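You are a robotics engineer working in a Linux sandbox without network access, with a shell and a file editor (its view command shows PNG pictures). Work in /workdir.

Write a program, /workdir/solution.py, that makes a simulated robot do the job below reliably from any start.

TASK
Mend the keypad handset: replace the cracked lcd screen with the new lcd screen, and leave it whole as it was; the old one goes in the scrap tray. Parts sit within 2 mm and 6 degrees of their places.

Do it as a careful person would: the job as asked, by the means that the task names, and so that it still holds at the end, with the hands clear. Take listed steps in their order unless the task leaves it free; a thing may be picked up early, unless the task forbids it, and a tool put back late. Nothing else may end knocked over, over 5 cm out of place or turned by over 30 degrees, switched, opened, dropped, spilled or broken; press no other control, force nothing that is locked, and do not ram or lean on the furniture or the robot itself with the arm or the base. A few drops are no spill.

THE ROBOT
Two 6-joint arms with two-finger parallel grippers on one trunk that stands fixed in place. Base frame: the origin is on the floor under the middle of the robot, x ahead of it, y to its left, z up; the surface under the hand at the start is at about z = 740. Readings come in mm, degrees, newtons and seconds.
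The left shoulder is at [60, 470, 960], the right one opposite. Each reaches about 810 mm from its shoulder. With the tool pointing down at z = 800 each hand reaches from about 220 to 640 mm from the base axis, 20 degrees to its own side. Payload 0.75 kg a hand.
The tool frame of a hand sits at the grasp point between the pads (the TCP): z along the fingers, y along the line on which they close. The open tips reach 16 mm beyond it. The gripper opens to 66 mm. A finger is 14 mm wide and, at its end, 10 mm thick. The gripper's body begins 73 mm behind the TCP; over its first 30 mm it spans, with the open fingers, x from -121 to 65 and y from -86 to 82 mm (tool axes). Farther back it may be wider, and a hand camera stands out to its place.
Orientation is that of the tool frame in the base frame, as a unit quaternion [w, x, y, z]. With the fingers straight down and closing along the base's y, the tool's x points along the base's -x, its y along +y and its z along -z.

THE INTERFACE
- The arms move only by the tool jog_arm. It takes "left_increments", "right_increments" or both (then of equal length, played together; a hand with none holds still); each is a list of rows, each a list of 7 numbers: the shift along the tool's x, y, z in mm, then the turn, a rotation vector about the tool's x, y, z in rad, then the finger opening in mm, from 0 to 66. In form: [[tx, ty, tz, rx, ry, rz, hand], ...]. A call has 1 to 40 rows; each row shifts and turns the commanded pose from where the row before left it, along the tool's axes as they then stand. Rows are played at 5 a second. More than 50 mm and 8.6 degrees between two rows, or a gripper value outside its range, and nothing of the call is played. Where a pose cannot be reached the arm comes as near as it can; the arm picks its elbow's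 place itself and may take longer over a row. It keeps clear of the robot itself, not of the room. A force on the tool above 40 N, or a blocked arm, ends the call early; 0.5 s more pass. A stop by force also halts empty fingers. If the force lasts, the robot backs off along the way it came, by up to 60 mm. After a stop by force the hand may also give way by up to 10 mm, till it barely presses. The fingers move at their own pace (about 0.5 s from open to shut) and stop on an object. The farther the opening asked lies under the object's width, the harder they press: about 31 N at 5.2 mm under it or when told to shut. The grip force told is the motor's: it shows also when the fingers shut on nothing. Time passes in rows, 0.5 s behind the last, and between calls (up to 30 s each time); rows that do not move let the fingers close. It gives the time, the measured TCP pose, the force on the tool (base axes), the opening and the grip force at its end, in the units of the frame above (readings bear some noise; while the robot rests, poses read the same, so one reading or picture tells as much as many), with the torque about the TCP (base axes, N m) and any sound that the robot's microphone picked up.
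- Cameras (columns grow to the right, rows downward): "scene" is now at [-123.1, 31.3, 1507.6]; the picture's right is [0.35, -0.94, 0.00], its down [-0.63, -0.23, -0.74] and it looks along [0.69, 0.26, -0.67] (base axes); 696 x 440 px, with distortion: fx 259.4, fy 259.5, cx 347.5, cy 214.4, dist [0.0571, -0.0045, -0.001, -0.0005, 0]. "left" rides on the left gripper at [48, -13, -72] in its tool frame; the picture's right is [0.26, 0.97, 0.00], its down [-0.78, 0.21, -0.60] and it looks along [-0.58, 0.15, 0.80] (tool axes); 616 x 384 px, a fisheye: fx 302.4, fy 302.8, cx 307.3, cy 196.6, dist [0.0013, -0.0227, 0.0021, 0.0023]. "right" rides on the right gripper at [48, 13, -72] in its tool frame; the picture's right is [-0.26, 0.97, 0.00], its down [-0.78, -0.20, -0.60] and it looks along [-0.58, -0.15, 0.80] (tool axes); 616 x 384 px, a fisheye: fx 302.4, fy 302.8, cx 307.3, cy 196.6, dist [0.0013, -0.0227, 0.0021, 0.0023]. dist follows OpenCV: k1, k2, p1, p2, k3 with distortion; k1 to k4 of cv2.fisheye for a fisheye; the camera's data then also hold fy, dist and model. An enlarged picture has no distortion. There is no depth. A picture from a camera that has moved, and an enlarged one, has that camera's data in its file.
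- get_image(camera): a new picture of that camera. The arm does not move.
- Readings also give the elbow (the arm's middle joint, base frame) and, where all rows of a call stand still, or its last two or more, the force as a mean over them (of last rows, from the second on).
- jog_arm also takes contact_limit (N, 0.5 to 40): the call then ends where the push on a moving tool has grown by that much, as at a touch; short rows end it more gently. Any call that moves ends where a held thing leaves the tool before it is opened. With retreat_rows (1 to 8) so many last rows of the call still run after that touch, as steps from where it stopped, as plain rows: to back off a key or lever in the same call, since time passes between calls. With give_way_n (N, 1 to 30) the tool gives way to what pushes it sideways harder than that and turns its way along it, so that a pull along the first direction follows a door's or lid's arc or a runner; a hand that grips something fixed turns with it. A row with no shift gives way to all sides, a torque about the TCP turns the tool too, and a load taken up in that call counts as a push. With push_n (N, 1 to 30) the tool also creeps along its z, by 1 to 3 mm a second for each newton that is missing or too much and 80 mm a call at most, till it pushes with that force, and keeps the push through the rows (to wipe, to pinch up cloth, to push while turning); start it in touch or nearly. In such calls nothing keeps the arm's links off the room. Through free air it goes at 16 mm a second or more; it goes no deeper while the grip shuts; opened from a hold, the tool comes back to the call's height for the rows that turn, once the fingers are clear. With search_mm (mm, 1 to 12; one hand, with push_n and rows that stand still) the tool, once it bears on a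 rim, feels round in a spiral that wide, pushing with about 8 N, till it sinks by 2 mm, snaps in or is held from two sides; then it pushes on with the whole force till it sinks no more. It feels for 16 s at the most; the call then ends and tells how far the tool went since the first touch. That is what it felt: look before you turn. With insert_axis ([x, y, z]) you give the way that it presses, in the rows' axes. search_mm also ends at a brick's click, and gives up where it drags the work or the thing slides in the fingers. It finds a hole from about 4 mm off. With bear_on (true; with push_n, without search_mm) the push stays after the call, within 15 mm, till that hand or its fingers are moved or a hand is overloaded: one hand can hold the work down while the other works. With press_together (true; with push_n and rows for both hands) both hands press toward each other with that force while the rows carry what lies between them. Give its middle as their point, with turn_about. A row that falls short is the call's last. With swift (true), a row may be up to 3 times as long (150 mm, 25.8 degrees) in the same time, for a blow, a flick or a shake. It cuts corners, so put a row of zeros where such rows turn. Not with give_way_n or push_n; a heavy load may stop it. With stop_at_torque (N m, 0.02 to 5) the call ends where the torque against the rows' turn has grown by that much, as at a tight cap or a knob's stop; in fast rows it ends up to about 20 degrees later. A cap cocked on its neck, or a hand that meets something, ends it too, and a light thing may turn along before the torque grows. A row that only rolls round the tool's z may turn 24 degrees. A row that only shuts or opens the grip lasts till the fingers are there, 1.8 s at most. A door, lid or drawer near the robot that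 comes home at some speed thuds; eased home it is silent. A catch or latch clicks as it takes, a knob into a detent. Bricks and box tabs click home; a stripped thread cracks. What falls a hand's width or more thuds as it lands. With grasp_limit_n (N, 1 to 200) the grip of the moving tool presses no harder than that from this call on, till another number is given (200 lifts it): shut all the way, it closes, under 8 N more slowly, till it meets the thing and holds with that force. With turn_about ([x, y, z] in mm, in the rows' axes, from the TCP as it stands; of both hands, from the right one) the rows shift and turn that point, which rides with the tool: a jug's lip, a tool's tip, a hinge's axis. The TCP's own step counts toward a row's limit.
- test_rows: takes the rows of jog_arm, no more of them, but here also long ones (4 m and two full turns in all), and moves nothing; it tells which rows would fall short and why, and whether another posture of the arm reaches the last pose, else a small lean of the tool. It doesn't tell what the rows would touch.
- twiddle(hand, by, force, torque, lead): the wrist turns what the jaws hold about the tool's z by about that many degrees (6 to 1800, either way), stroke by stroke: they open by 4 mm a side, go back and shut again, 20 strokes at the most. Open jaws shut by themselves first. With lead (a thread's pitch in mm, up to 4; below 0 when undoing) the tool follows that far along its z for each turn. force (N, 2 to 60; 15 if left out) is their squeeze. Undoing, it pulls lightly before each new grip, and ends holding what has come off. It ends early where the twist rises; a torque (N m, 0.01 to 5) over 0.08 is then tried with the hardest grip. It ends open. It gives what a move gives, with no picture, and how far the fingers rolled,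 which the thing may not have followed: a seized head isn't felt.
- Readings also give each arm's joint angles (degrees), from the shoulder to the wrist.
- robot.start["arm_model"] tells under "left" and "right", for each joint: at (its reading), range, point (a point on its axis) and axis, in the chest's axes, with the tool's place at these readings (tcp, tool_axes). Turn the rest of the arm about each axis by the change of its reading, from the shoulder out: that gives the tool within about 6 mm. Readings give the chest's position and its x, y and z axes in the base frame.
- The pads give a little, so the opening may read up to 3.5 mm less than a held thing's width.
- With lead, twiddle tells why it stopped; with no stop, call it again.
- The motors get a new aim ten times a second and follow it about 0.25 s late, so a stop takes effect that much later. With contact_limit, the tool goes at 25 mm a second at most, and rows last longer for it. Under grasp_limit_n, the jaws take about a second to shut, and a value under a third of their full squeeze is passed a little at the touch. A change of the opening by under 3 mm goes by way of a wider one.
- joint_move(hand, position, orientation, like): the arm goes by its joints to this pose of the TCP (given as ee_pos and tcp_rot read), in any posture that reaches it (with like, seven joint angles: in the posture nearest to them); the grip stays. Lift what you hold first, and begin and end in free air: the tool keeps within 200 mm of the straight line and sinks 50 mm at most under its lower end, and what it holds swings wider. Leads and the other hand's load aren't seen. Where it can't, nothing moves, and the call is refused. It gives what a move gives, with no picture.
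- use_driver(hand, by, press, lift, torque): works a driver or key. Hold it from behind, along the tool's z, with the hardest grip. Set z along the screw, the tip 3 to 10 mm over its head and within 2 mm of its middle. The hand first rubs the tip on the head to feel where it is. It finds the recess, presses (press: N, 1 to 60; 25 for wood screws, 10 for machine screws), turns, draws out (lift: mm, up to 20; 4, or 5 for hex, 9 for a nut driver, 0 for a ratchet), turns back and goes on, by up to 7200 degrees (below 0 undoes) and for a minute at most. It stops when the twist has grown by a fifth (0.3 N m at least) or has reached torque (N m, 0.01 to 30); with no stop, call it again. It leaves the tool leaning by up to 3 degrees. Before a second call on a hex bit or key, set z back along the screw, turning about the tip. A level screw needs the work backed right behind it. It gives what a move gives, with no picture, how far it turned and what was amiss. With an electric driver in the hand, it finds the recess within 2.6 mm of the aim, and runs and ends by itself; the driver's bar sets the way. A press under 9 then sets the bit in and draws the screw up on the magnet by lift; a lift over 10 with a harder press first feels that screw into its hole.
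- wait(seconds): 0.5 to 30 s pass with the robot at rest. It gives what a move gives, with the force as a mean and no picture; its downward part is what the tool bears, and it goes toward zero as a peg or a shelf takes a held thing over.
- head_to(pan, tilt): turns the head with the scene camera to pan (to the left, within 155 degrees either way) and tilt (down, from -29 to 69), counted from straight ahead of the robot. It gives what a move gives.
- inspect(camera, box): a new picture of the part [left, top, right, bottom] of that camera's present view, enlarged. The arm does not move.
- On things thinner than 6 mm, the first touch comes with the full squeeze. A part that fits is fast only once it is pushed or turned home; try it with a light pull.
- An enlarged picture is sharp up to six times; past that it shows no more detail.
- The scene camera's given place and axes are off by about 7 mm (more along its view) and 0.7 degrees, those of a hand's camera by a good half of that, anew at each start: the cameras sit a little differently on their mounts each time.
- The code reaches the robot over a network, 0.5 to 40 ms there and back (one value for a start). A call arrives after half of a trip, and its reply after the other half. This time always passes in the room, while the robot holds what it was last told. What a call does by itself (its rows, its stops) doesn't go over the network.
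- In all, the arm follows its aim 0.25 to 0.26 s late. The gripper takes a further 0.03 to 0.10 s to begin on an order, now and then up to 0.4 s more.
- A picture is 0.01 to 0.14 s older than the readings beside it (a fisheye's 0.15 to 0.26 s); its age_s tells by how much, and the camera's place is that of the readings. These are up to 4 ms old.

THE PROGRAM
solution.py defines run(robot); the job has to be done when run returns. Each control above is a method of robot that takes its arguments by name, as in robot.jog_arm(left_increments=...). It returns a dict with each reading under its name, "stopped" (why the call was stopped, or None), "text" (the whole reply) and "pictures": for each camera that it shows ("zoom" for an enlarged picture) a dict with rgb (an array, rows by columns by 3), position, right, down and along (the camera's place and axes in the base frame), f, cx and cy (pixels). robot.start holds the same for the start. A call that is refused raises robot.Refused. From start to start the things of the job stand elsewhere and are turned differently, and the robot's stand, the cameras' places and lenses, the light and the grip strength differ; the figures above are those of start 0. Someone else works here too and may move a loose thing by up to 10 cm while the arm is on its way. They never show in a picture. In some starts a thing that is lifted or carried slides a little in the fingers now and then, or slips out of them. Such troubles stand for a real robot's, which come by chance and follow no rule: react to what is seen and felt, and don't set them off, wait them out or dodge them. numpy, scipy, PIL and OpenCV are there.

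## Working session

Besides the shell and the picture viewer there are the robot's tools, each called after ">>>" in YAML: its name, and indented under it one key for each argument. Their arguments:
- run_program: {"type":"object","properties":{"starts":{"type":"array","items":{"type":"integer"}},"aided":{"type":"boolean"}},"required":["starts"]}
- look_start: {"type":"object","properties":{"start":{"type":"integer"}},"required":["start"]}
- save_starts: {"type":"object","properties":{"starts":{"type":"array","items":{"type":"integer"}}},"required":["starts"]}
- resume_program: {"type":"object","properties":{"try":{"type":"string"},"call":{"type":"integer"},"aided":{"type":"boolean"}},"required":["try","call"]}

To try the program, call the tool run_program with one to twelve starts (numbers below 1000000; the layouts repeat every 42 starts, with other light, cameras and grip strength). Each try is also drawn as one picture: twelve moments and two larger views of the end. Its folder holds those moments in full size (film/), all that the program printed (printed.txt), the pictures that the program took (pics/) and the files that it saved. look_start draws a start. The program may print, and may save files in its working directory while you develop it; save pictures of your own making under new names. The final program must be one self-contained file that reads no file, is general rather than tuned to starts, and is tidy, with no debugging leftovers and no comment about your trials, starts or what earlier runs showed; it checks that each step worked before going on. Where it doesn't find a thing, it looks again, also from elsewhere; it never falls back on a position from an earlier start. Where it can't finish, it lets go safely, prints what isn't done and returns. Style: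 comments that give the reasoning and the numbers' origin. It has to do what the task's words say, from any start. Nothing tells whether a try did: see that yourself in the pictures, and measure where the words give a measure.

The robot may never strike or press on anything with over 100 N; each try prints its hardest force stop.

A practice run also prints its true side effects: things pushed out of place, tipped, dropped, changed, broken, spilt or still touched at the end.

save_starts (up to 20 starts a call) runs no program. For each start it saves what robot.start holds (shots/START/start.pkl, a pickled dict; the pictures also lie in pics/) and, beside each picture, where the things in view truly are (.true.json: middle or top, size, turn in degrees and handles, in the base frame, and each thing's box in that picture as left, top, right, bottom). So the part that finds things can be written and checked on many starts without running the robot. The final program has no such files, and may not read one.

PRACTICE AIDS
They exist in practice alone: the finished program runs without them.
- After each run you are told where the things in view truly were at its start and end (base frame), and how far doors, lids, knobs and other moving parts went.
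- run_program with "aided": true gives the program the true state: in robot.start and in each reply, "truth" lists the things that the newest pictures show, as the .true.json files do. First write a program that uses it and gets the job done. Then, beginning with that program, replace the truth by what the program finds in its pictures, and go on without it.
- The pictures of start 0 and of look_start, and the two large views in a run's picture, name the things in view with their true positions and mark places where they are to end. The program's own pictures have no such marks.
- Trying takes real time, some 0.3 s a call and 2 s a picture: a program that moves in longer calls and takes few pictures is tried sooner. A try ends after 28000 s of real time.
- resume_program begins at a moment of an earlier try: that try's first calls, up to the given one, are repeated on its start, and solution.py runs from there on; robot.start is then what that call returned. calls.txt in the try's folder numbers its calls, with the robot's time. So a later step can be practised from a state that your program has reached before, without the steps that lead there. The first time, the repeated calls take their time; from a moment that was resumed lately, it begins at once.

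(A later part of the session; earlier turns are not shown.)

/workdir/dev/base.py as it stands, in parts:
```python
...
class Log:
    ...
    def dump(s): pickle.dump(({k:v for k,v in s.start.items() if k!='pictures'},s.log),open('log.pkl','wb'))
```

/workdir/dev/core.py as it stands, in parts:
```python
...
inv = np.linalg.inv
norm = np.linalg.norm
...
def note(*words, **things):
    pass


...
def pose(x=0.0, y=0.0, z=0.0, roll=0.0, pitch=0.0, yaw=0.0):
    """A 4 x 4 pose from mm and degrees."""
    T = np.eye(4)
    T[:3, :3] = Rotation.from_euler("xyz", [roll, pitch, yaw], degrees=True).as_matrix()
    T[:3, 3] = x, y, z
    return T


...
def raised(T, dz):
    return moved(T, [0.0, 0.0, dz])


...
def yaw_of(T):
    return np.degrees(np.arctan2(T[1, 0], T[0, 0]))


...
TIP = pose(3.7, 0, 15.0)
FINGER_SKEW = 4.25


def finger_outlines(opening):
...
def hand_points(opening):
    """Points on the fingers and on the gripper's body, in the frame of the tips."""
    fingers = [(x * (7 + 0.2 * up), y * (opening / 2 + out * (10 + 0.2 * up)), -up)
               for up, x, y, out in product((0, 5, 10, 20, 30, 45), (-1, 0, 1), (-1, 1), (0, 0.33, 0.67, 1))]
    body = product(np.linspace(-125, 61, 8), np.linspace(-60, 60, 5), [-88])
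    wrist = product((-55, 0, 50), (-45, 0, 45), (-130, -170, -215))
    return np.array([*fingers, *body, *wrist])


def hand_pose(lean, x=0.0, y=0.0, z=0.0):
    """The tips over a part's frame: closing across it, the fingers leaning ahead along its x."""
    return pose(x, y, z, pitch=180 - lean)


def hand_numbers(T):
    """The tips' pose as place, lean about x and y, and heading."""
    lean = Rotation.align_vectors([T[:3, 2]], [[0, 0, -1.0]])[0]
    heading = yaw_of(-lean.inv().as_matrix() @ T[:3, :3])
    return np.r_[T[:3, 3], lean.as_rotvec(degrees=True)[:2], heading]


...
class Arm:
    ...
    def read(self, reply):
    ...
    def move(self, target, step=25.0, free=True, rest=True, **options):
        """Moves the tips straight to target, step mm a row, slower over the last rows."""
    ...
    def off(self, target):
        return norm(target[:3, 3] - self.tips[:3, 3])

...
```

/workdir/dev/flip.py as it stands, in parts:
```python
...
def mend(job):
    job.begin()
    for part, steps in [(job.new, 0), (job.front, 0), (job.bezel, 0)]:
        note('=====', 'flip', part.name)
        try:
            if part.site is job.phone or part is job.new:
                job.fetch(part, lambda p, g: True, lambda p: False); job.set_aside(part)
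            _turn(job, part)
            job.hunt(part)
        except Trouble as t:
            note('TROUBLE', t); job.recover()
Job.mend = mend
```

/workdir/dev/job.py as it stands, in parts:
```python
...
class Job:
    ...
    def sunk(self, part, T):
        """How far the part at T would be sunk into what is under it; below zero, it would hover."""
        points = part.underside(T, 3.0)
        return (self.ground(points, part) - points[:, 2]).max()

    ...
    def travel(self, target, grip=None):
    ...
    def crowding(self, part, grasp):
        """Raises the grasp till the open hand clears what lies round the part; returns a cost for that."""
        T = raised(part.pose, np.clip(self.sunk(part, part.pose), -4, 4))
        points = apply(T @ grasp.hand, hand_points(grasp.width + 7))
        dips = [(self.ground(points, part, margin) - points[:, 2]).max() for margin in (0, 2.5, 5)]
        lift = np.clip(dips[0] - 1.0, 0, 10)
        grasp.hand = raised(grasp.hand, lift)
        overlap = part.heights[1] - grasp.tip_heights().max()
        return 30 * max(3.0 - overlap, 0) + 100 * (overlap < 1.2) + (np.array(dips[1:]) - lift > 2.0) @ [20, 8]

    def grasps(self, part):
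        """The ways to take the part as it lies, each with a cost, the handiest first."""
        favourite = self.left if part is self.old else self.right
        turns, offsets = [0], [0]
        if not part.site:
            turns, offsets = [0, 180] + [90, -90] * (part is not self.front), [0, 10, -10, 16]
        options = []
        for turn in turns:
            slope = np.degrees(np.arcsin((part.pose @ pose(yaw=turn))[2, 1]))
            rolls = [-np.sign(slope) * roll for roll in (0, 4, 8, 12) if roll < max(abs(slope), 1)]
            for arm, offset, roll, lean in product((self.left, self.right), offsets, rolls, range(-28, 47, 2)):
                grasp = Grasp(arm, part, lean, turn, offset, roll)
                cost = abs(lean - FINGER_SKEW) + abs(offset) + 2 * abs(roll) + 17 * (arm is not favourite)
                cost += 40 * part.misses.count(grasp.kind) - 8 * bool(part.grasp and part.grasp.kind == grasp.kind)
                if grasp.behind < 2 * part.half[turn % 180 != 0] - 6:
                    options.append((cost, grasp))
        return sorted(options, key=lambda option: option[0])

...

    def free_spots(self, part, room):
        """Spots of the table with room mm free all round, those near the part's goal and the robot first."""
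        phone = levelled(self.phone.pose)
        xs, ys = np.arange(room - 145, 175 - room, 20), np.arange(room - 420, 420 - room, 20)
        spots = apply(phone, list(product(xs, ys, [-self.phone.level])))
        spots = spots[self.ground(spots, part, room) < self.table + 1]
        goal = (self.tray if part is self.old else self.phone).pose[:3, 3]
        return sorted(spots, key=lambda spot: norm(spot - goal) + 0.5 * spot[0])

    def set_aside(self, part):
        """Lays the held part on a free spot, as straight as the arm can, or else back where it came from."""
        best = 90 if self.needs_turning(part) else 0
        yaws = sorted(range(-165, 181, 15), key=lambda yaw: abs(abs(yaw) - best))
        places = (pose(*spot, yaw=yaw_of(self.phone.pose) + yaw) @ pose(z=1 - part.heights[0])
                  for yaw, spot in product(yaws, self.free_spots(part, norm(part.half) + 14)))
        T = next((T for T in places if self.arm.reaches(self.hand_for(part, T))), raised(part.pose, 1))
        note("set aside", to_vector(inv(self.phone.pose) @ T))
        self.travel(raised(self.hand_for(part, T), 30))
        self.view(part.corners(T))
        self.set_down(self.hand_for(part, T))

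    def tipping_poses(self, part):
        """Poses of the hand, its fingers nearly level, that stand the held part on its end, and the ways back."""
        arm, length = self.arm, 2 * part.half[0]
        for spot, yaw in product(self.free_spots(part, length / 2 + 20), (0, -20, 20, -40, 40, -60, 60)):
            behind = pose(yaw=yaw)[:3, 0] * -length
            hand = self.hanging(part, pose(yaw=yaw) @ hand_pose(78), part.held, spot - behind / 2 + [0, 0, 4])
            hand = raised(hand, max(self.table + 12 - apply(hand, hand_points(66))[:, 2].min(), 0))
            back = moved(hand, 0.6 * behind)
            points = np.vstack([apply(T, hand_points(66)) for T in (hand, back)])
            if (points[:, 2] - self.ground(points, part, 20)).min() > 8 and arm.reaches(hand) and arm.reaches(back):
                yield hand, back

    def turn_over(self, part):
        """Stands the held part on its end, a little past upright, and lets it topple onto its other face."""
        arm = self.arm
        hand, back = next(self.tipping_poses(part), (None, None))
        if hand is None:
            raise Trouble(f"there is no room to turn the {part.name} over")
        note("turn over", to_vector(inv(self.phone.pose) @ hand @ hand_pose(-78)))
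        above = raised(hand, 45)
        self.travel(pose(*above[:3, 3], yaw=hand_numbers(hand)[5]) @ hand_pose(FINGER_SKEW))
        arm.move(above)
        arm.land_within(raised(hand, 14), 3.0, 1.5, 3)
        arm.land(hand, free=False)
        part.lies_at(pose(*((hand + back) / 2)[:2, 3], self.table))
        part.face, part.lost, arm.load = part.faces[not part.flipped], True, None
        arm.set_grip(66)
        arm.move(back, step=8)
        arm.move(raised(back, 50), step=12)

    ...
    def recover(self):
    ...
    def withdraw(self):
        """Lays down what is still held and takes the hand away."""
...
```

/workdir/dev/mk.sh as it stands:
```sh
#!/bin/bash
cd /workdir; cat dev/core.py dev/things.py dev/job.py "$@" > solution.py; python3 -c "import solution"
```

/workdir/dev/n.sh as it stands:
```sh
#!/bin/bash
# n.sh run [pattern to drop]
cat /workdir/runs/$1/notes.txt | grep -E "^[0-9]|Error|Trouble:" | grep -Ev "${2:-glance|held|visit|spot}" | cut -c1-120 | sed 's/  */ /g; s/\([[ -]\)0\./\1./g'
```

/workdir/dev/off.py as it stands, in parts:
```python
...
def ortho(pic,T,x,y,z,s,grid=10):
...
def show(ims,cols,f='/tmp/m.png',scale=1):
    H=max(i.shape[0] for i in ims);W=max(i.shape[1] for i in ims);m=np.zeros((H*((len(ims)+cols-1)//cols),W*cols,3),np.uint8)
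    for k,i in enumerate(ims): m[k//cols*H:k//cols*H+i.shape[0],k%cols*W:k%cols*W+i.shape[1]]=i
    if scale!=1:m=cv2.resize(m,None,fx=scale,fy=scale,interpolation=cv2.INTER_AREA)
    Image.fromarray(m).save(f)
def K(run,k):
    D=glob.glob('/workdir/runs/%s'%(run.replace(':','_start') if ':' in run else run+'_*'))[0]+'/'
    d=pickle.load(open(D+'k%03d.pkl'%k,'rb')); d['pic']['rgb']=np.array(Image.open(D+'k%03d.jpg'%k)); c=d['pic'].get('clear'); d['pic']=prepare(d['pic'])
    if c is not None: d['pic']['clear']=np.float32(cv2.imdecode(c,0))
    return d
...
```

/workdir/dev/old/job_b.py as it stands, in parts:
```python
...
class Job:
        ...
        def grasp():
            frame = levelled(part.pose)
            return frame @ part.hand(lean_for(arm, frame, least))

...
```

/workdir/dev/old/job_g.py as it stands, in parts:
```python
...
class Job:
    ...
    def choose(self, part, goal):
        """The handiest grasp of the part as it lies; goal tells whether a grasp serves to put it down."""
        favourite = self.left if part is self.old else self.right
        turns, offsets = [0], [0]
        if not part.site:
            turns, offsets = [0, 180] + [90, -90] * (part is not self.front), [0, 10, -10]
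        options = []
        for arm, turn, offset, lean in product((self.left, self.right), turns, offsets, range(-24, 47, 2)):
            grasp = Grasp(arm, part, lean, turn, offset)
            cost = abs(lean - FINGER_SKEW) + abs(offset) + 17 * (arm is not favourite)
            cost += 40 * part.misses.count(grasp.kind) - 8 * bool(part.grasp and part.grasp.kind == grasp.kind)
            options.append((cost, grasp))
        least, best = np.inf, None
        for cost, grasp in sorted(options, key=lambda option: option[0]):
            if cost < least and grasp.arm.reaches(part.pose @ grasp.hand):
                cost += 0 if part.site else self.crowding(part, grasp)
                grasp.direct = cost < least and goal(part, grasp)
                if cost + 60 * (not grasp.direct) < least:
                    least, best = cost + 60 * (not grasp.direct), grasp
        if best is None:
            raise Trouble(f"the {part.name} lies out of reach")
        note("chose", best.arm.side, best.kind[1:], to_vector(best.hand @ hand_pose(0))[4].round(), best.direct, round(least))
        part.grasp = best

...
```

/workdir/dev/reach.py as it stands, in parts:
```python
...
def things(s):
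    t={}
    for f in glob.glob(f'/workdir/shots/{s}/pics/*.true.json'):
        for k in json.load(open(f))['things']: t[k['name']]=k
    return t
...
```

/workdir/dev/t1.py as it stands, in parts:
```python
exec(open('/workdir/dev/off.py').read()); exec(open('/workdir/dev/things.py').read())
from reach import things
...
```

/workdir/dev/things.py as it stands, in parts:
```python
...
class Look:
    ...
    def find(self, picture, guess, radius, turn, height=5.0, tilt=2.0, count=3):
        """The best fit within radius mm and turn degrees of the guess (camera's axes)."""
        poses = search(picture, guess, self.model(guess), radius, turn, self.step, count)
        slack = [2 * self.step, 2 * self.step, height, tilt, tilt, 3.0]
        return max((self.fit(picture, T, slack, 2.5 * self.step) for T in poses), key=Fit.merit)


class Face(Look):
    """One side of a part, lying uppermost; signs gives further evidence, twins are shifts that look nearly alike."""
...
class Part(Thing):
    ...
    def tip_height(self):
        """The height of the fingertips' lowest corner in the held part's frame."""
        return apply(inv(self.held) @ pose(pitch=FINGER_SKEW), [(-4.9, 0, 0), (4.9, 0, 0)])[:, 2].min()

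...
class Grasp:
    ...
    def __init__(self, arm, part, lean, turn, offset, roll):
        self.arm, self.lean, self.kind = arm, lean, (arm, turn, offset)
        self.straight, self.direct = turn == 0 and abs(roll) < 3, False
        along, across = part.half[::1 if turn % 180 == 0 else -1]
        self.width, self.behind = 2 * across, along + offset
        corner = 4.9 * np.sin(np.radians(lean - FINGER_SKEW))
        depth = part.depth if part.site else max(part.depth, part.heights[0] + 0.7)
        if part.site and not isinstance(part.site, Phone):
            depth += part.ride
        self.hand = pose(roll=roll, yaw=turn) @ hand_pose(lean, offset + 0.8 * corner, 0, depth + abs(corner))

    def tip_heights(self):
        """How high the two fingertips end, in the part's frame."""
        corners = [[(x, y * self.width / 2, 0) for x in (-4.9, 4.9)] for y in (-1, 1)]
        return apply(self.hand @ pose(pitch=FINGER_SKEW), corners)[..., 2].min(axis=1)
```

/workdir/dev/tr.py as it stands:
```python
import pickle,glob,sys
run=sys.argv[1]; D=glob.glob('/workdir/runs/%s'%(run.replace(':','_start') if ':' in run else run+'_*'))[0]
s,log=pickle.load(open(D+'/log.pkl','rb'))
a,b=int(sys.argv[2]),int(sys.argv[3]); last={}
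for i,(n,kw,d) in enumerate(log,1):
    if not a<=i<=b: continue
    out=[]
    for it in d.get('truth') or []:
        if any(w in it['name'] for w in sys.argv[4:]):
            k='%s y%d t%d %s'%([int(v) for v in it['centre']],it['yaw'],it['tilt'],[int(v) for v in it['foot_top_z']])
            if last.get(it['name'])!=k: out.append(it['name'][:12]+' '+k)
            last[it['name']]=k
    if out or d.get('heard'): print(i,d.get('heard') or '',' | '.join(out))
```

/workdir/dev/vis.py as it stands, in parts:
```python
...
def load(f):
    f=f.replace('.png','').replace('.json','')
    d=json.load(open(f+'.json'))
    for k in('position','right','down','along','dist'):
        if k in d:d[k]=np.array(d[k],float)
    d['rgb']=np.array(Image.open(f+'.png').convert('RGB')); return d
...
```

>>> run_program:
  starts: [0,1]
  aided: true

```text
start 0: the program ran to its end; ended at 105 s after 55 calls; force stops 0; side effects: kp screen is still touched; picture: runs/040_start0/film.png
truly, at the start (base frame, mm): new lcd screen middle [358.0, -122.0, 755.0], turned -104.0 degrees; keypad middle [387.0, 0.0, 774.0], turned -90.0 degrees; phone front middle [415.0, 0.0, 772.0], turned -90.0 degrees; cracked lcd screen middle [439.0, 0.0, 772.0], turned -90.0 degrees; scrap top [416.0, 205.0, 744.0], turned -59.0 degrees; spare screen board middle [394.0, -160.0, 750.0], turned -104.0 degrees; scrap tray middle [416.0, 205.0, 751.0], turned -59.0 degrees; phone holder middle [415.0, 0.0, 753.0], turned -90.0 degrees; keypad phone leaflet middle [668.0, 77.0, 873.0], turned -74.0 degrees; replacement screen middle [355.0, -483.0, 754.0], turned -90.0 degrees
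truly, at the end (base frame, mm): new lcd screen middle [319.0, -6.0, 785.0], turned -71.0 degrees; keypad middle [387.0, 0.0, 774.0], turned -90.0 degrees; screen bezel middle [439.0, 0.0, 773.0], turned -90.0 degrees; phone front middle [415.0, 0.0, 772.0], turned -90.0 degrees; cracked lcd screen middle [439.0, 0.0, 772.0], turned -90.0 degrees; scrap top [416.0, 205.0, 744.0], turned -59.0 degrees; phone holder middle [415.0, 0.0, 753.0], turned -90.0 degrees; spare screen board middle [394.0, -160.0, 750.0], turned -104.0 degrees; scrap tray middle [416.0, 205.0, 751.0], turned -59.0 degrees; keypad phone leaflet middle [668.0, 77.0, 873.0], turned -74.0 degrees; folded blue t-shirt middle [455.0, 596.0, 769.0], turned -89.0 degrees; folded blue t-shirt middle [461.0, 588.0, 749.0], turned -91.0 degrees
ution.py", line 1354, in fetch
    if not part.grasp.direct:
           ^^^^^^^^^^^^^^^^^
AttributeError: 'NoneType' object has no attribute 'direct'

calls 55 downs 0 stirs 0 lands 3 ['53   TROUBLE the right arm was stopped: out of reach']

start 1: the program ran to its end; ended at 119 s after 67 calls; force stops 0; side effects: kp screen is still touched; picture: runs/040_start1/film.png
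truly, at the start (base frame, mm): new lcd screen middle [429.0, -179.0, 755.0], turned -99.0 degrees; keypad middle [437.0, -50.0, 774.0], turned -90.0 degrees; phone front middle [465.0, -50.0, 772.0], turned -90.0 degrees; cracked lcd screen middle [489.0, -50.0, 772.0], turned -90.0 degrees; scrap top [496.0, 109.0, 744.0], turned -61.0 degrees; spare screen board middle [468.0, -214.0, 750.0], turned -99.0 degrees; phone holder middle [465.0, -50.0, 753.0], turned -90.0 degrees; scrap tray middle [496.0, 109.0, 751.0], turned -61.0 degrees; replacement screen middle [405.0, -533.0, 754.0], turned -90.0 degrees
truly, at the end (base frame, mm): new lcd screen middle [356.0, -52.0, 769.0], turned -88.0 degrees; keypad phone middle [465.0, -50.0, 767.0], turned -90.0 degrees; keypad middle [437.0, -50.0, 774.0], turned -90.0 degrees; screen bezel middle [489.0, -50.0, 773.0], turned -90.0 degrees; phone front middle [465.0, -50.0, 772.0], turned -90.0 degrees; cracked lcd screen middle [489.0, -50.0, 772.0], turned -90.0 degrees; scrap top [496.0, 109.0, 744.0], turned -61.0 degrees; phone holder middle [465.0, -50.0, 753.0], turned -90.0 degrees; spare screen board middle [468.0, -214.0, 750.0], turned -99.0 degrees; scrap tray middle [496.0, 109.0, 751.0], turned -61.0 degrees; folded blue t-shirt middle [505.0, 546.0, 769.0], turned -89.0 degrees; keypad phone leaflet middle [748.0, 3.0, 873.0], turned -90.0 degrees; folded blue t-shirt middle [511.0, 538.0, 749.0], turned -91.0 degrees
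ution.py", line 1354, in fetch
    if not part.grasp.direct:
           ^^^^^^^^^^^^^^^^^
AttributeError: 'NoneType' object has no attribute 'direct'

calls 67 downs 0 stirs 0 lands 3 ['65   TROUBLE the right arm was stopped: out of reach']
```

```bash
cd /workdir; for s in 0 1; do dev/n.sh 040_start$s "glance| land " | sed -n '/flip/,$p' | cut -c1-150 | head -30; done; python3 - <<'EOF'
import pickle,numpy as np
for r,a in (('040_start0',49),('040_start1',61)):
  s,log=pickle.load(open('runs/%s/log.pkl'%r,'rb'))
  for i in range(a,len(log)):
    n,kw,d=log[i]; print(i+1,n,d.get('right_ee_pos'),d.get('right_joint angles'),[l for l in d['text'].split('\n') if 'reach' in l])
EOF
```

```text
16 ===== flip new screen
16 chose right (0, 0) 4 [.90 .00] True -8
18 k5 lying new screen 71/71+0 [-58.07 -121.49 -18.66 .38 .02 -13.74]
18 chose right (0, 0) 4 [.90 .00] True -8
21 k6 lying new screen 70/71+0 [-58.26 -121.54 -18.35 .42 .23 -13.77]
24 k7 lying new screen 61/71+0 [-57.75 -121.72 -18.22 .35 .16 -13.74]
24 beside [-.42 .11 .27]
26 gripped [.86 .88 -.21 .39 -.27 .03] 34.9
28 set aside [-101.79 -256.79 -29.00 -.00 -.00 -.00]
32 k8 held new screen 53/71+0 [-.53 -.03 .55 1.60 -.02 -.08]
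35 set down [.41 -.44 -.44 -.37 .05 -.12]
38 chose right (0, 10) -26 [3.20 .00] True 40
41 k9 lying new screen 65/68+0 [-99.66 -263.84 -36.37 -.33 -.63 .14]
41 chose right (0, 10) -26 [4.50 .00] True 62
44 k10 lying new screen 69/78+0 [-100.17 -263.00 -36.11 -.91 -.90 .32]
47 k11 lying new screen 72/78+0 [-100.04 -262.93 -36.18 -.92 -.76 .31]
47 beside [.42 -.23 .84]
49 gripped [-.13 -.12 .01 -.22 .13 .29] 34.6
51 turn over [-47.06 108.25 23.37 .00 -.00 19.37]
53 >> right hand out of reach, approached as far as the arm can: row 16 (row 16: joint 2 at its end (1 is at the sh
53 TROUBLE the right arm was stopped: out of reach
55 ===== flip front
AttributeError: 'NoneType' object has no attribute 'direct'
16 ===== flip new screen
16 chose right (0, 0) 4 [.90 .00] True -8
18 k5 lying new screen 71/71+0 [-31.68 -129.73 -16.55 -.37 -.15 -9.61]
18 chose right (0, 0) 4 [.90 .00] True -8
21 k6 lying new screen 70/71+0 [-31.27 -129.41 -16.23 -.29 -.29 -9.71]
24 k7 lying new screen 64/71+0 [-31.21 -129.76 -16.37 -.49 -.33 -9.71]
24 beside [-.01 .53 -.37]
26 k8 lying new screen 65/71+0 [-31.36 -129.86 -15.98 -.46 -.15 -9.74]
26 beside [-.52 .06 -.17]
28 gripped [.33 -1.30 .41 -.26 .22 .01] 34.9
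30 set aside [-101.79 -276.79 -29.00 -.00 -.00 -.00]
34 k9 held new screen 53/71+0 [.33 .07 .21 .22 -.02 -.97]
37 set down [-.02 -.12 -.15 -.17 -.35 .21]
40 chose right (0, 10) -26 [3.20 .00] True 40
43 k10 lying new screen 76/78+0 [-100.81 -272.94 -29.48 .41 -1.30 1.76]
43 chose right (0, 10) -26 [3.20 .00] True 32
46 k11 lying new screen 70/78+0 [-100.74 -272.98 -29.92 .07 -1.66 1.40]
49 k12 lying new screen 69/78+0 [-101.36 -273.01 -29.33 .24 -1.61 1.53]
49 beside [.45 .95 2.03]
51 k13 lying new screen 71/78+0 [-101.45 -272.99 -29.80 .20 -1.61 1.53]
51 beside [.16 -.06 2.00]
53 k14 lying new screen 70/78+0 [-101.25 -272.92 -29.49 .16 -1.63 1.74]
53 beside [.02 .54 2.01]
55 k15 lying new screen 71/78+0 [-101.30 -273.08 -29.55 .26 -1.65 1.50]
55 beside [.32 -.65 2.04]
57 k16 lying new screen 71/78+0 [-101.15 -272.91 -29.58 .20 -1.70 1.57]
57 beside [1.06 -.08 1.96]
59 k17 lying new screen 71/78+0 [-101.36 -272.99 -29.69 .21 -1.49 1.46]
59 beside [.28 -.54 1.99]
61 gripped [.05 3.55 .15 -.01 -.20 .42] 34.7
50 jog_arm [331.5, -255.9, 764.2] [31.4, 34.0, 0.0, 105.6, 13.7, 61.6, 22.4] []
51 jog_arm [332.7, -254.2, 776.1] [31.4, 32.3, 0.0, 105.4, 13.7, 63.1, 23.1] []
52 jog_arm [332.2, -254.4, 852.6] [31.4, 22.6, 0.0, 103.8, 12.8, 74.1, 25.7] []
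53 jog_arm [329.8, 13.3, 781.9] [60.6, 69.9, 0.0, 26.0, 0.6, 97.7, 43.5] ['right hand out of reach, approached as far as the arm can: row 16 (row 16: joint 2 at its end (1 is at the shoulder); short by 10.0 mm and 2.0 degrees)']
54 jog_arm [329.1, 11.4, 806.3] [60.6, 69.3, 0.0, 22.8, 0.5, 102.4, 43.7] []
55 joint_move [328.6, 10.9, 801.6] [60.6, 69.6, 0.0, 23.2, 0.5, 102.0, 43.7] []
62 jog_arm [370.3, -318.7, 765.1] [20.1, 35.7, 0.0, 102.6, 11.3, 66.0, 13.9] []
63 jog_arm [372.9, -317.3, 777.2] [20.1, 34.2, 0.0, 102.1, 11.2, 67.6, 14.4] []
64 jog_arm [373.0, -318.0, 850.2] [20.1, 25.1, 0.0, 100.8, 10.4, 77.8, 16.3] []
65 jog_arm [375.6, -36.7, 781.6] [53.7, 70.1, 0.0, 26.7, 0.7, 102.0, 53.9] ['right hand out of reach, approached as far as the arm can: row 18 (row 18: joint 2 at its end (1 is at the shoulder); short by 11.0 mm and 3.0 degrees)']
66 jog_arm [369.6, -44.3, 789.1] [53.7, 69.9, 0.0, 26.4, 0.7, 105.4, 54.0] []
67 joint_move [369.2, -45.3, 787.6] [53.7, 69.9, 0.0, 26.6, 0.7, 105.4, 54.0] []
```

```bash
cd /workdir; cat > dev/ed.py <<'EOF'
class Ed:
    def __init__(s,f): s.p='/workdir/dev/'+f; s.s=open(s.p).read()
    def rep(s,a,b):
        assert s.s.count(a)>=1,a
        s.s=s.s.replace(a,b); return s
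    def between(s,a,b,new):
        i=s.s.index(a); j=s.s.index(b,i); s.s=s.s[:i]+new+s.s[j:]; return s
    def save(s): open(s.p,'w').write(s.s)
EOF
python3 - <<'EOF'
exec(open('/workdir/dev/ed.py').read())
e=Ed('core.py')
e.rep("FINGER_SKEW = 4.25\n","FINGER_SKEW = 4.25\nTIP_CORNERS = (-9.0, 4.9)\n")
e.rep("(x * (7 + 0.2 * up), y *","(x * (7.5 + 0.2 * up) - 2.5, y *")
e.save()
e=Ed('things.py')
e.rep("corner = 4.9 * np.sin(np.radians(lean - FINGER_SKEW))","dip = max(np.multiply(TIP_CORNERS, np.sin(np.radians(lean - FINGER_SKEW))))")
e.rep("offset + 0.8 * corner, 0, depth + abs(corner))","offset + 0.8 * dip * np.sign(lean), 0, depth + dip)")
e.rep("for x in (-4.9, 4.9)]","for x in TIP_CORNERS]")
e.rep("[(-4.9, 0, 0), (4.9, 0, 0)]","[(x, 0, 0) for x in TIP_CORNERS]")
e.save()
e=Ed('job.py')
e.rep("np.clip(self.sunk(part, part.pose), -4, 4)","np.clip(self.sunk(part, part.pose), -8, 8)")
e.rep("[0, 10, -10, 16]","[0, 10, -10]")
e.rep("""                if grasp.behind < 2 * part.half[turn % 180 != 0] - 6:
                    options.append((cost, grasp))""","""                options.append((cost, grasp))""")
e.rep('''def free_spots(self, part, room):
        """Spots of the table with room mm free all round, those near the part's goal and the robot first."""''','''def free_spots(self, part, room, near):
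        """Spots of the table with room mm free all round, those near that pose and the robot first."""''')
e.rep('''        goal = (self.tray if part is self.old else self.phone).pose[:3, 3]
        return sorted(spots, key=lambda spot: norm(spot - goal) + 0.5 * spot[0])''','''        return sorted(spots, key=lambda spot: norm(spot - near[:3, 3]) + 0.5 * spot[0])''')
e.rep('''        places = (pose(*spot, yaw=yaw_of(self.phone.pose) + yaw) @ pose(z=1 - part.heights[0])
                  for yaw, spot in product(yaws, self.free_spots(part, norm(part.half) + 14)))''','''        spots = self.free_spots(part, norm(part.half) + 14, (self.tray if part is self.old else self.phone).pose)
        places = (pose(*spot, yaw=yaw_of(self.phone.pose) + yaw) @ pose(z=1 - part.heights[0])
                  for yaw, spot in product(yaws, spots))''')
e.rep("self.free_spots(part, length / 2 + 20)","self.free_spots(part, length / 2 + 20, arm.tips)")
e.rep('''        above = raised(hand, 45)
        self.travel(pose(*above[:3, 3], yaw=hand_numbers(hand)[5]) @ hand_pose(FINGER_SKEW))
        arm.move(above)
''','''        self.travel(raised(hand, 45))
''')
e.save()
e=Ed('flip.py'); e.rep("note('TROUBLE', t); job.recover()","note('TROUBLE', t); job.withdraw()").save()
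EOF
dev/mk.sh dev/hook.py dev/flip.py
```

```text
(no output)
```

>>> run_program:
  starts: [0,1]
  aided: true

```text
start 0: the program ran to its end; ended at 427 s after 198 calls; force stops 0; side effects: none; picture: runs/041_start0/film.png
truly, at the start (base frame, mm): new lcd screen middle [358.0, -122.0, 755.0], turned -104.0 degrees; keypad middle [387.0, 0.0, 774.0], turned -90.0 degrees; phone front middle [415.0, 0.0, 772.0], turned -90.0 degrees; cracked lcd screen middle [439.0, 0.0, 772.0], turned -90.0 degrees; scrap top [416.0, 205.0, 744.0], turned -59.0 degrees; spare screen board middle [394.0, -160.0, 750.0], turned -104.0 degrees; scrap tray middle [416.0, 205.0, 751.0], turned -59.0 degrees; phone holder middle [415.0, 0.0, 753.0], turned -90.0 degrees; keypad phone leaflet middle [668.0, 77.0, 873.0], turned -74.0 degrees; replacement screen middle [355.0, -483.0, 754.0], turned -90.0 degrees
truly, at the end (base frame, mm): new lcd screen middle [314.0, -251.0, 742.0], turned -90.0 degrees; keypad phone middle [415.0, 0.0, 767.0], turned -90.0 degrees; keypad middle [387.0, 0.0, 774.0], turned -90.0 degrees; screen bezel middle [526.0, -207.0, 742.0], turned -119.0 degrees; phone front middle [490.0, -301.0, 744.0], turned -30.0 degrees; cracked lcd screen middle [439.0, 0.0, 772.0], turned -90.0 degrees; scrap top [416.0, 205.0, 744.0], turned -59.0 degrees; replacement screen middle [355.0, -483.0, 754.0], turned -90.0 degrees; scrap tray middle [416.0, 205.0, 751.0], turned -59.0 degrees; spare screen board middle [394.0, -160.0, 750.0], turned -104.0 degrees; purple phone middle [355.0, -575.0, 757.0], turned -90.0 degrees; pressure plate middle [515.0, -483.0, 757.0], turned -90.0 degrees; phone board middle [435.0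, -575.0, 746.0], turned -90.0 degrees; folded blue t-shirt middle [455.0, 596.0, 769.0], turned -89.0 degrees; folded blue t-shirt middle [461.0, 588.0, 749.0], turned -91.0 degrees; foam pad middle [515.0, -575.0, 755.0], turned -90.0 degrees
Not done: park the front.
Not done: park the bezel.
Not done: scrap the cracked screen.
Not done: seat the new screen.
Not done: seat the bezel.
Not done: seat the front.
calls 198 downs 0 stirs 0 lands 14 ['53   TROUBLE the right arm was stopped: out of reach']

start 1: the program ran to its end; ended at 414 s after 197 calls; force stops 0; side effects: none; picture: runs/041_start1/film.png
truly, at the start (base frame, mm): new lcd screen middle [429.0, -179.0, 755.0], turned -99.0 degrees; keypad middle [437.0, -50.0, 774.0], turned -90.0 degrees; phone front middle [465.0, -50.0, 772.0], turned -90.0 degrees; cracked lcd screen middle [489.0, -50.0, 772.0], turned -90.0 degrees; scrap top [496.0, 109.0, 744.0], turned -61.0 degrees; spare screen board middle [468.0, -214.0, 750.0], turned -99.0 degrees; phone holder middle [465.0, -50.0, 753.0], turned -90.0 degrees; scrap tray middle [496.0, 109.0, 751.0], turned -61.0 degrees; replacement screen middle [405.0, -533.0, 754.0], turned -90.0 degrees
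truly, at the end (base frame, mm): new lcd screen middle [346.0, -305.0, 742.0], turned -126.0 degrees; keypad phone middle [465.0, -50.0, 767.0], turned -90.0 degrees; keypad middle [437.0, -50.0, 774.0], turned -90.0 degrees; screen bezel middle [498.0, -424.0, 742.0], turned -45.0 degrees; phone front middle [466.0, -350.0, 744.0], turned -29.0 degrees; cracked lcd screen middle [489.0, -50.0, 772.0], turned -90.0 degrees; scrap top [496.0, 109.0, 744.0], turned -61.0 degrees; spare screen board middle [468.0, -214.0, 750.0], turned -99.0 degrees; replacement screen middle [405.0, -533.0, 754.0], turned -90.0 degrees; folded blue t-shirt middle [505.0, 546.0, 769.0], turned -89.0 degrees; folded blue t-shirt middle [511.0, 538.0, 749.0], turned -91.0 degrees; scrap tray middle [496.0, 109.0, 751.0], turned -61.0 degrees; purple phone middle [405.0, -625.0, 757.0], turned -90.0 degrees; pressure plate middle [565.0, -533.0, 757.0], turned -90.0 degrees; phone holder middle [465.0, -50.0, 753.0], turned -90.0 degrees; phone board middle [485.0, -625.0, 746.0], turned -90.0 degrees
Not done: park the front.
Not done: park the bezel.
Not done: scrap the cracked screen.
Not done: seat the new screen.
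Not done: seat the bezel.
Not done: seat the front.
calls 197 downs 0 stirs 0 lands 15 ['57   TROUBLE the right arm was stopped: out of reach']
```

```bash
cd /workdir; for s in 0 1; do dev/n.sh 041_start$s "glance| land |lying|beside|held|shot|gripped|set down" | sed -n '/flip/,$p' | cut -c1-170 | head -40;  python3 dev/tr.py 041:$s 45 200 "new lcd" front bezel | grep -E "t[0-9]{2,3} " | cut -c1-90 | head -40; done; python3 - <<'EOF'
import pickle,numpy as np
for r,a in (('041_start0',51),('041_start1',55)):
  s,log=pickle.load(open('runs/%s/log.pkl'%r,'rb'))
  for i in range(a,a+2):
    n,kw,d=log[i]; print(i+1,n,d.get('right_ee_pos'),d.get('right_joint angles'),[l for l in d['text'].split('\n') if 'reach' in l])
EOF
```

```text
16 ===== flip new screen
16 chose right (0, 0) 4 [.90 .00] True -8
18 chose right (0, 0) 4 [.90 .00] True -8
28 set aside [-101.79 -256.79 -29.00 .00 .00 .00]
38 chose right (0, 10) -26 [5.20 .00] True 40
41 chose right (0, 10) -26 [5.20 .00] True 32
51 turn over [-93.68 -242.92 23.37 .00 -.00 59.42]
53 >> right hand out of reach, approached as far as the arm can: row 20 (row 20: joint 6 at its end (1 is at the sh
53 TROUBLE the right arm was stopped: out of reach
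55 set aside [-101.79 -256.79 -29.00 .00 .00 .00]
67 ===== flip front
67 chose right (0, 0) 12 [-2.80 .00] True 8
69 k13 site phone holder 36/75+130 [412.80 9.25 771.30 -.00 -.18 .49]
69 chose right (0, 0) 12 [-2.80 .00] True 0
80 >> heard: pop
81 set aside [12.15 -322.85 -27.00 .00 .00 -.00]
91 chose right (0, 0) -26 [3.20 .00] True 22
94 chose right (0, 0) -26 [3.20 .00] True 22
106 turn over [80.07 -275.90 23.79 .00 -.00 59.54]
132 k28 found front 82/97+24 [77.64 -308.18 -36.37 -1.13 .24 -119.68]
132 ===== flip bezel
132 chose right (0, 0) 16 [2.60 .00] True 12
134 k29 site phone holder 68/68+130 [411.97 9.42 772.13 .08 -.21 .45]
134 chose right (0, 0) 16 [2.60 .00] True 4
146 >> heard: pop
147 set aside [121.44 -113.56 -29.00 .00 .00 .00]
157 chose right (-90, 10) -26 [6.10 20.40] True 40
160 chose right (-90, 10) -26 [6.10 20.40] True 32
170 turn over [109.19 -199.65 23.37 .00 -.00 59.44]
195 k44 found bezel 56/67+13 [105.07 -209.49 -22.09 3.43 8.12 -27.76]
53  new lcd scre [339, -236, 843] y-31 t102 [819, 868]
54  new lcd scre [338, -236, 869] y-31 t101 [845, 894]
55  new lcd scre [339, -237, 869] y-31 t101 [845, 894]
108  phone front [508, -271, 855] y-30 t108 [799, 911]
109  phone front [507, -269, 825] y-29 t108 [769, 881]
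110  phone front [505, -270, 823] y-29 t108 [766, 879]
111  phone front [506, -270, 809] y-29 t108 [752, 865]
112  phone front [490, -301, 744] y-30 t180 [740, 748]
172  screen bezel [537, -186, 847] y-117 t108 [827, 867]
173  screen bezel [538, -187, 813] y-117 t108 [793, 834]
174  screen bezel [538, -186, 800] y-118 t108 [779, 820]
175  screen bezel [526, -207, 742] y-119 t180 [740, 745]
16 ===== flip new screen
16 chose right (0, 0) 4 [.90 .00] True -8
18 chose right (0, 0) 4 [.90 .00] True -8
28 set aside [-101.79 -276.79 -29.00 .00 -.00 -.00]
38 chose right (0, 10) -26 [5.20 .00] True 40
41 chose right (0, 10) -26 [5.20 .00] True 32
51 turn over [-89.22 -287.03 23.37 -.00 -.00 -38.12]
57 >> right hand out of reach, approached as far as the arm can: row 4 (row 4: the arm would meet the robot's body;
57 TROUBLE the right arm was stopped: out of reach
60 ===== flip front
60 chose right (0, 0) 10 [-3.00 .00] True 6
62 k12 site phone holder 34/74+142 [463.70 -50.51 770.73 -.05 -.00 -1.62]
62 chose right (0, 0) 10 [-3.00 .00] True -2
82 >> heard: pop
83 set aside [12.15 -322.85 -27.00 .00 -.00 .00]
92 chose right (0, 0) -26 [3.20 .00] True 22
95 chose right (0, 0) -26 [3.20 .00] True 22
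105 turn over [37.95 -275.20 25.07 .00 -.00 61.90]
131 k30 found front(BACK) 79/92+0 [14.90 -298.12 -29.48 2.39 -2.87 -119.97]
131 ===== flip bezel
131 chose right (0, 0) 14 [2.40 .00] True 10
133 k31 site phone holder 66/68+142 [463.77 -49.81 770.29 .13 .05 -1.85]
133 chose right (0, 0) 14 [2.40 .00] True 2
144 >> heard: pop
146 set aside [-98.56 -373.56 -29.00 -.00 -.00 .00]
155 chose right (0, 10) -26 [6.10 .00] True 40
158 chose right (0, 10) -26 [6.10 .00] True 32
168 turn over [73.40 -362.96 23.37 -.00 -.00 41.85]
194 k46 found bezel(BACK) 60/76+0 [50.43 -372.49 -34.35 -3.61 -8.99 45.13]
53  new lcd scre [375, -325, 836] y-126 t103 [813, 859]
54  new lcd scre [375, -324, 808] y-126 t103 [784, 831]
55  new lcd scre [375, -325, 793] y-126 t101 [770, 816]
56  new lcd scre [346, -305, 742] y-126 t180 [740, 744]
107  phone front [485, -316, 844] y-25 t102 [787, 901]
108  phone front [486, -315, 813] y-25 t102 [756, 870]
109  phone front [485, -315, 813] y-25 t102 [755, 870]
110  phone front [485, -316, 798] y-25 t102 [741, 856]
111  phone front [466, -350, 744] y-29 t180 [740, 748]
170  screen bezel [524, -400, 831] y-45 t102 [805, 856]
171  screen bezel [524, -397, 804] y-44 t103 [779, 830]
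172  screen bezel [524, -398, 802] y-45 t102 [776, 827]
173  screen bezel [524, -398, 789] y-45 t102 [764, 814]
174  screen bezel [498, -424, 742] y-45 t180 [740, 745]
52 jog_arm [330.3, -254.0, 853.3] [31.6, 22.3, 0.0, 104.2, 12.8, 73.9, 26.1] []
53 jog_arm [317.5, -248.6, 848.4] [17.3, 25.6, 0.0, 155.9, 135.6, 74.5, -174.9] ['right hand out of reach, approached as far as the arm can: row 20 (row 20: joint 6 at its end (1 is at the shoulder); short by 2.0 mm and 3.0 degrees)']
56 jog_arm [354.6, -326.9, 802.4] [61.3, 40.5, 0.0, 127.7, -76.9, 76.9, 168.4] []
57 jog_arm [342.8, -319.1, 801.2] [63.7, 40.4, 0.0, 127.4, -74.1, 76.9, 167.7] ["right hand out of reach, approached as far as the arm can: row 4 (row 4: the arm would meet the robot's body; short by 6.0 mm and 0.0 degrees)"]
```

```bash
cd /workdir; grep -h shot runs/041_start0/notes.txt | cut -c1-30 | tr '\n' ' '; echo; grep -h shot runs/041_start1/notes.txt | cut -c1-30 | tr '\n' ' '; python3 - <<'EOF'
exec(open('/workdir/dev/off.py').read())
ims=[K(r,k)['pic']['rgb'] for r,k in [('041:0',40),('041:0',42),('041:0',43),('041:1',42),('041:1',44),('041:1',45)]]
show(ims,3,scale=.7)
EOF
```

```text
116 k22 shot front(BACK) 0/0+0 118 k23 shot front(BACK) 0/0+0 120 k24 shot front(BACK) 0/0+0 122 k25 shot front(BACK) 0/0+0 125 k26 shot front(BACK) 0/0+0 129 k27 shot front(BACK) 0/0+0 179 k38 shot bezel(BACK) 0/0+0 181 k39 shot bezel(BACK) 0/0+0 183 k40 shot bezel(BACK) 0/0+0 185 k41 shot bezel(BACK) 0/0+0 188 k42 shot bezel(BACK) 0/0+0 192 k43 shot bezel(BACK) 0/0+0 
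115 k24 shot front(BACK) 0/0+0 117 k25 shot front(BACK) 0/0+0 119 k26 shot front(BACK) 0/0+0 121 k27 shot front(BACK) 0/0+0 124 k28 shot front(BACK) 0/0+0 128 k29 shot front(BACK) 0/0+0 178 k40 shot bezel(BACK) 0/0+0 180 k41 shot bezel(BACK) 0/0+0 182 k42 shot bezel(BACK) 0/0+0 184 k43 shot bezel(BACK) 0/0+0 187 k44 shot bezel(BACK) 0/0+0 191 k45 shot bezel(BACK) 0/0+0 
```

View /tmp/m.png

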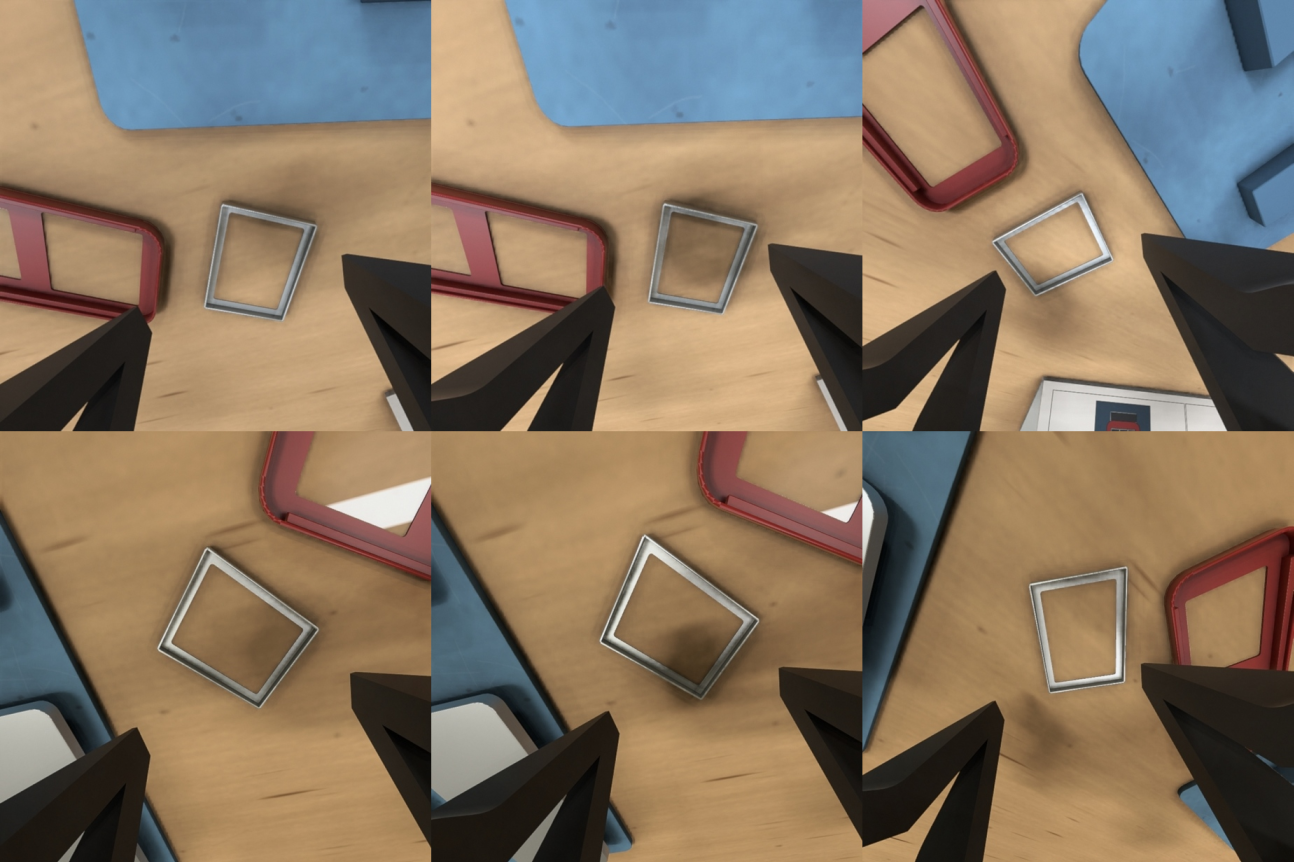

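```bash
cd /workdir; cat > dev/ds.py <<'EOF'
# list of kept pictures of loose parts with the truth
import pickle,glob,re,numpy as np,sys
N={'front':'phone front','bezel':'screen bezel','cracked screen':'cracked lcd screen','new screen':'new lcd screen'}
out=[]
for D in sorted(glob.glob('/workdir/runs/0[3-9]*_start*')):
    try: s,log=pickle.load(open(D+'/log.pkl','rb')); notes=open(D+'/notes.txt').read().split('\n')
    except Exception: continue
    run=D.split('/')[-1].replace('_start',':'); last={}; cnt={}
    ph=next(t for t in s['truth'] if t['name']=='phone holder')['centre']
    for l in notes:
        m=re.match(r'(\d+) k(\d+) (found|seek|lying|shot) (front|bezel|cracked screen|new screen)',l)
        if not m: continue
        c,k,what,name=int(m[1]),int(m[2]),m[3],m[4]
        t=next((t for _,_,e in log[:c][::-1] for t in e.get('truth') or [] if t['name']==N[name]),None)
        if t is None: continue
        key=(name,tuple(np.round(np.array(t['centre'])/6)),round(t['tilt']/5))
        if what in('found','seek','shot'): last[name]=key
        if last.get(name)!=key: continue
        cnt[key,what]=cnt.get((key,what),0)+1
        if cnt[key,what]>(6 if what=='shot' else 3 if what=='lying' else 2): continue
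        out.append(dict(run=run,k=k,what=what,name=name,centre=t['centre'],yaw=t['yaw'],tilt=t['tilt'],phone=ph))
pickle.dump(out,open('/workdir/dev/ds.pkl','wb'))
from collections import Counter
print(len(out),Counter((o['name'][:5],o['what'] in('found','seek'),o['tilt']>90) for o in out))
EOF
python3 dev/ds.py; python3 - <<'EOF'
exec(open('/workdir/dev/off.py').read()); exec(open('/workdir/dev/things.py').read())
F=Face(front_back_edges); ims=[]
for r,k,c,yaw in [('041:0',24,(490,-301),-120),('041:0',27,(490,-301),-120),('041:1',26,(466,-350),-119),('039:89',22,(398,-39),22)]:
    d=K(r,k); f=F.find(d['pic'],inv(d['eye'])@pose(*c,742,yaw=yaw),25,8,5,3,4); print(f.hits,f.shown,inv(f.T)[:3,3])
    ims.append(ortho(d['pic'],f.T,(-66,66),(-34,34),5.8,5.5,0))
show(ims,4)
EOF
```

```text
228 Counter({('bezel', False, False): 82, ('bezel', True, False): 32, ('new s', False, False): 23, ('front', False, True): 19, ('crack', False, False): 16, ('new s', True, False): 12, ('bezel', False, True): 12, ('front', False, False): 9, ('crack', True, False): 8, ('front', True, True): 6, ('crack', True, True): 4, ('front', True, False): 3, ('bezel', True, True): 2})
68 84 [24.61 -72.76 143.15]
67 92 [55.30 -32.27 117.22]
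66 85 [21.80 -49.41 144.42]
83 92 [-52.10 20.89 133.79]
```

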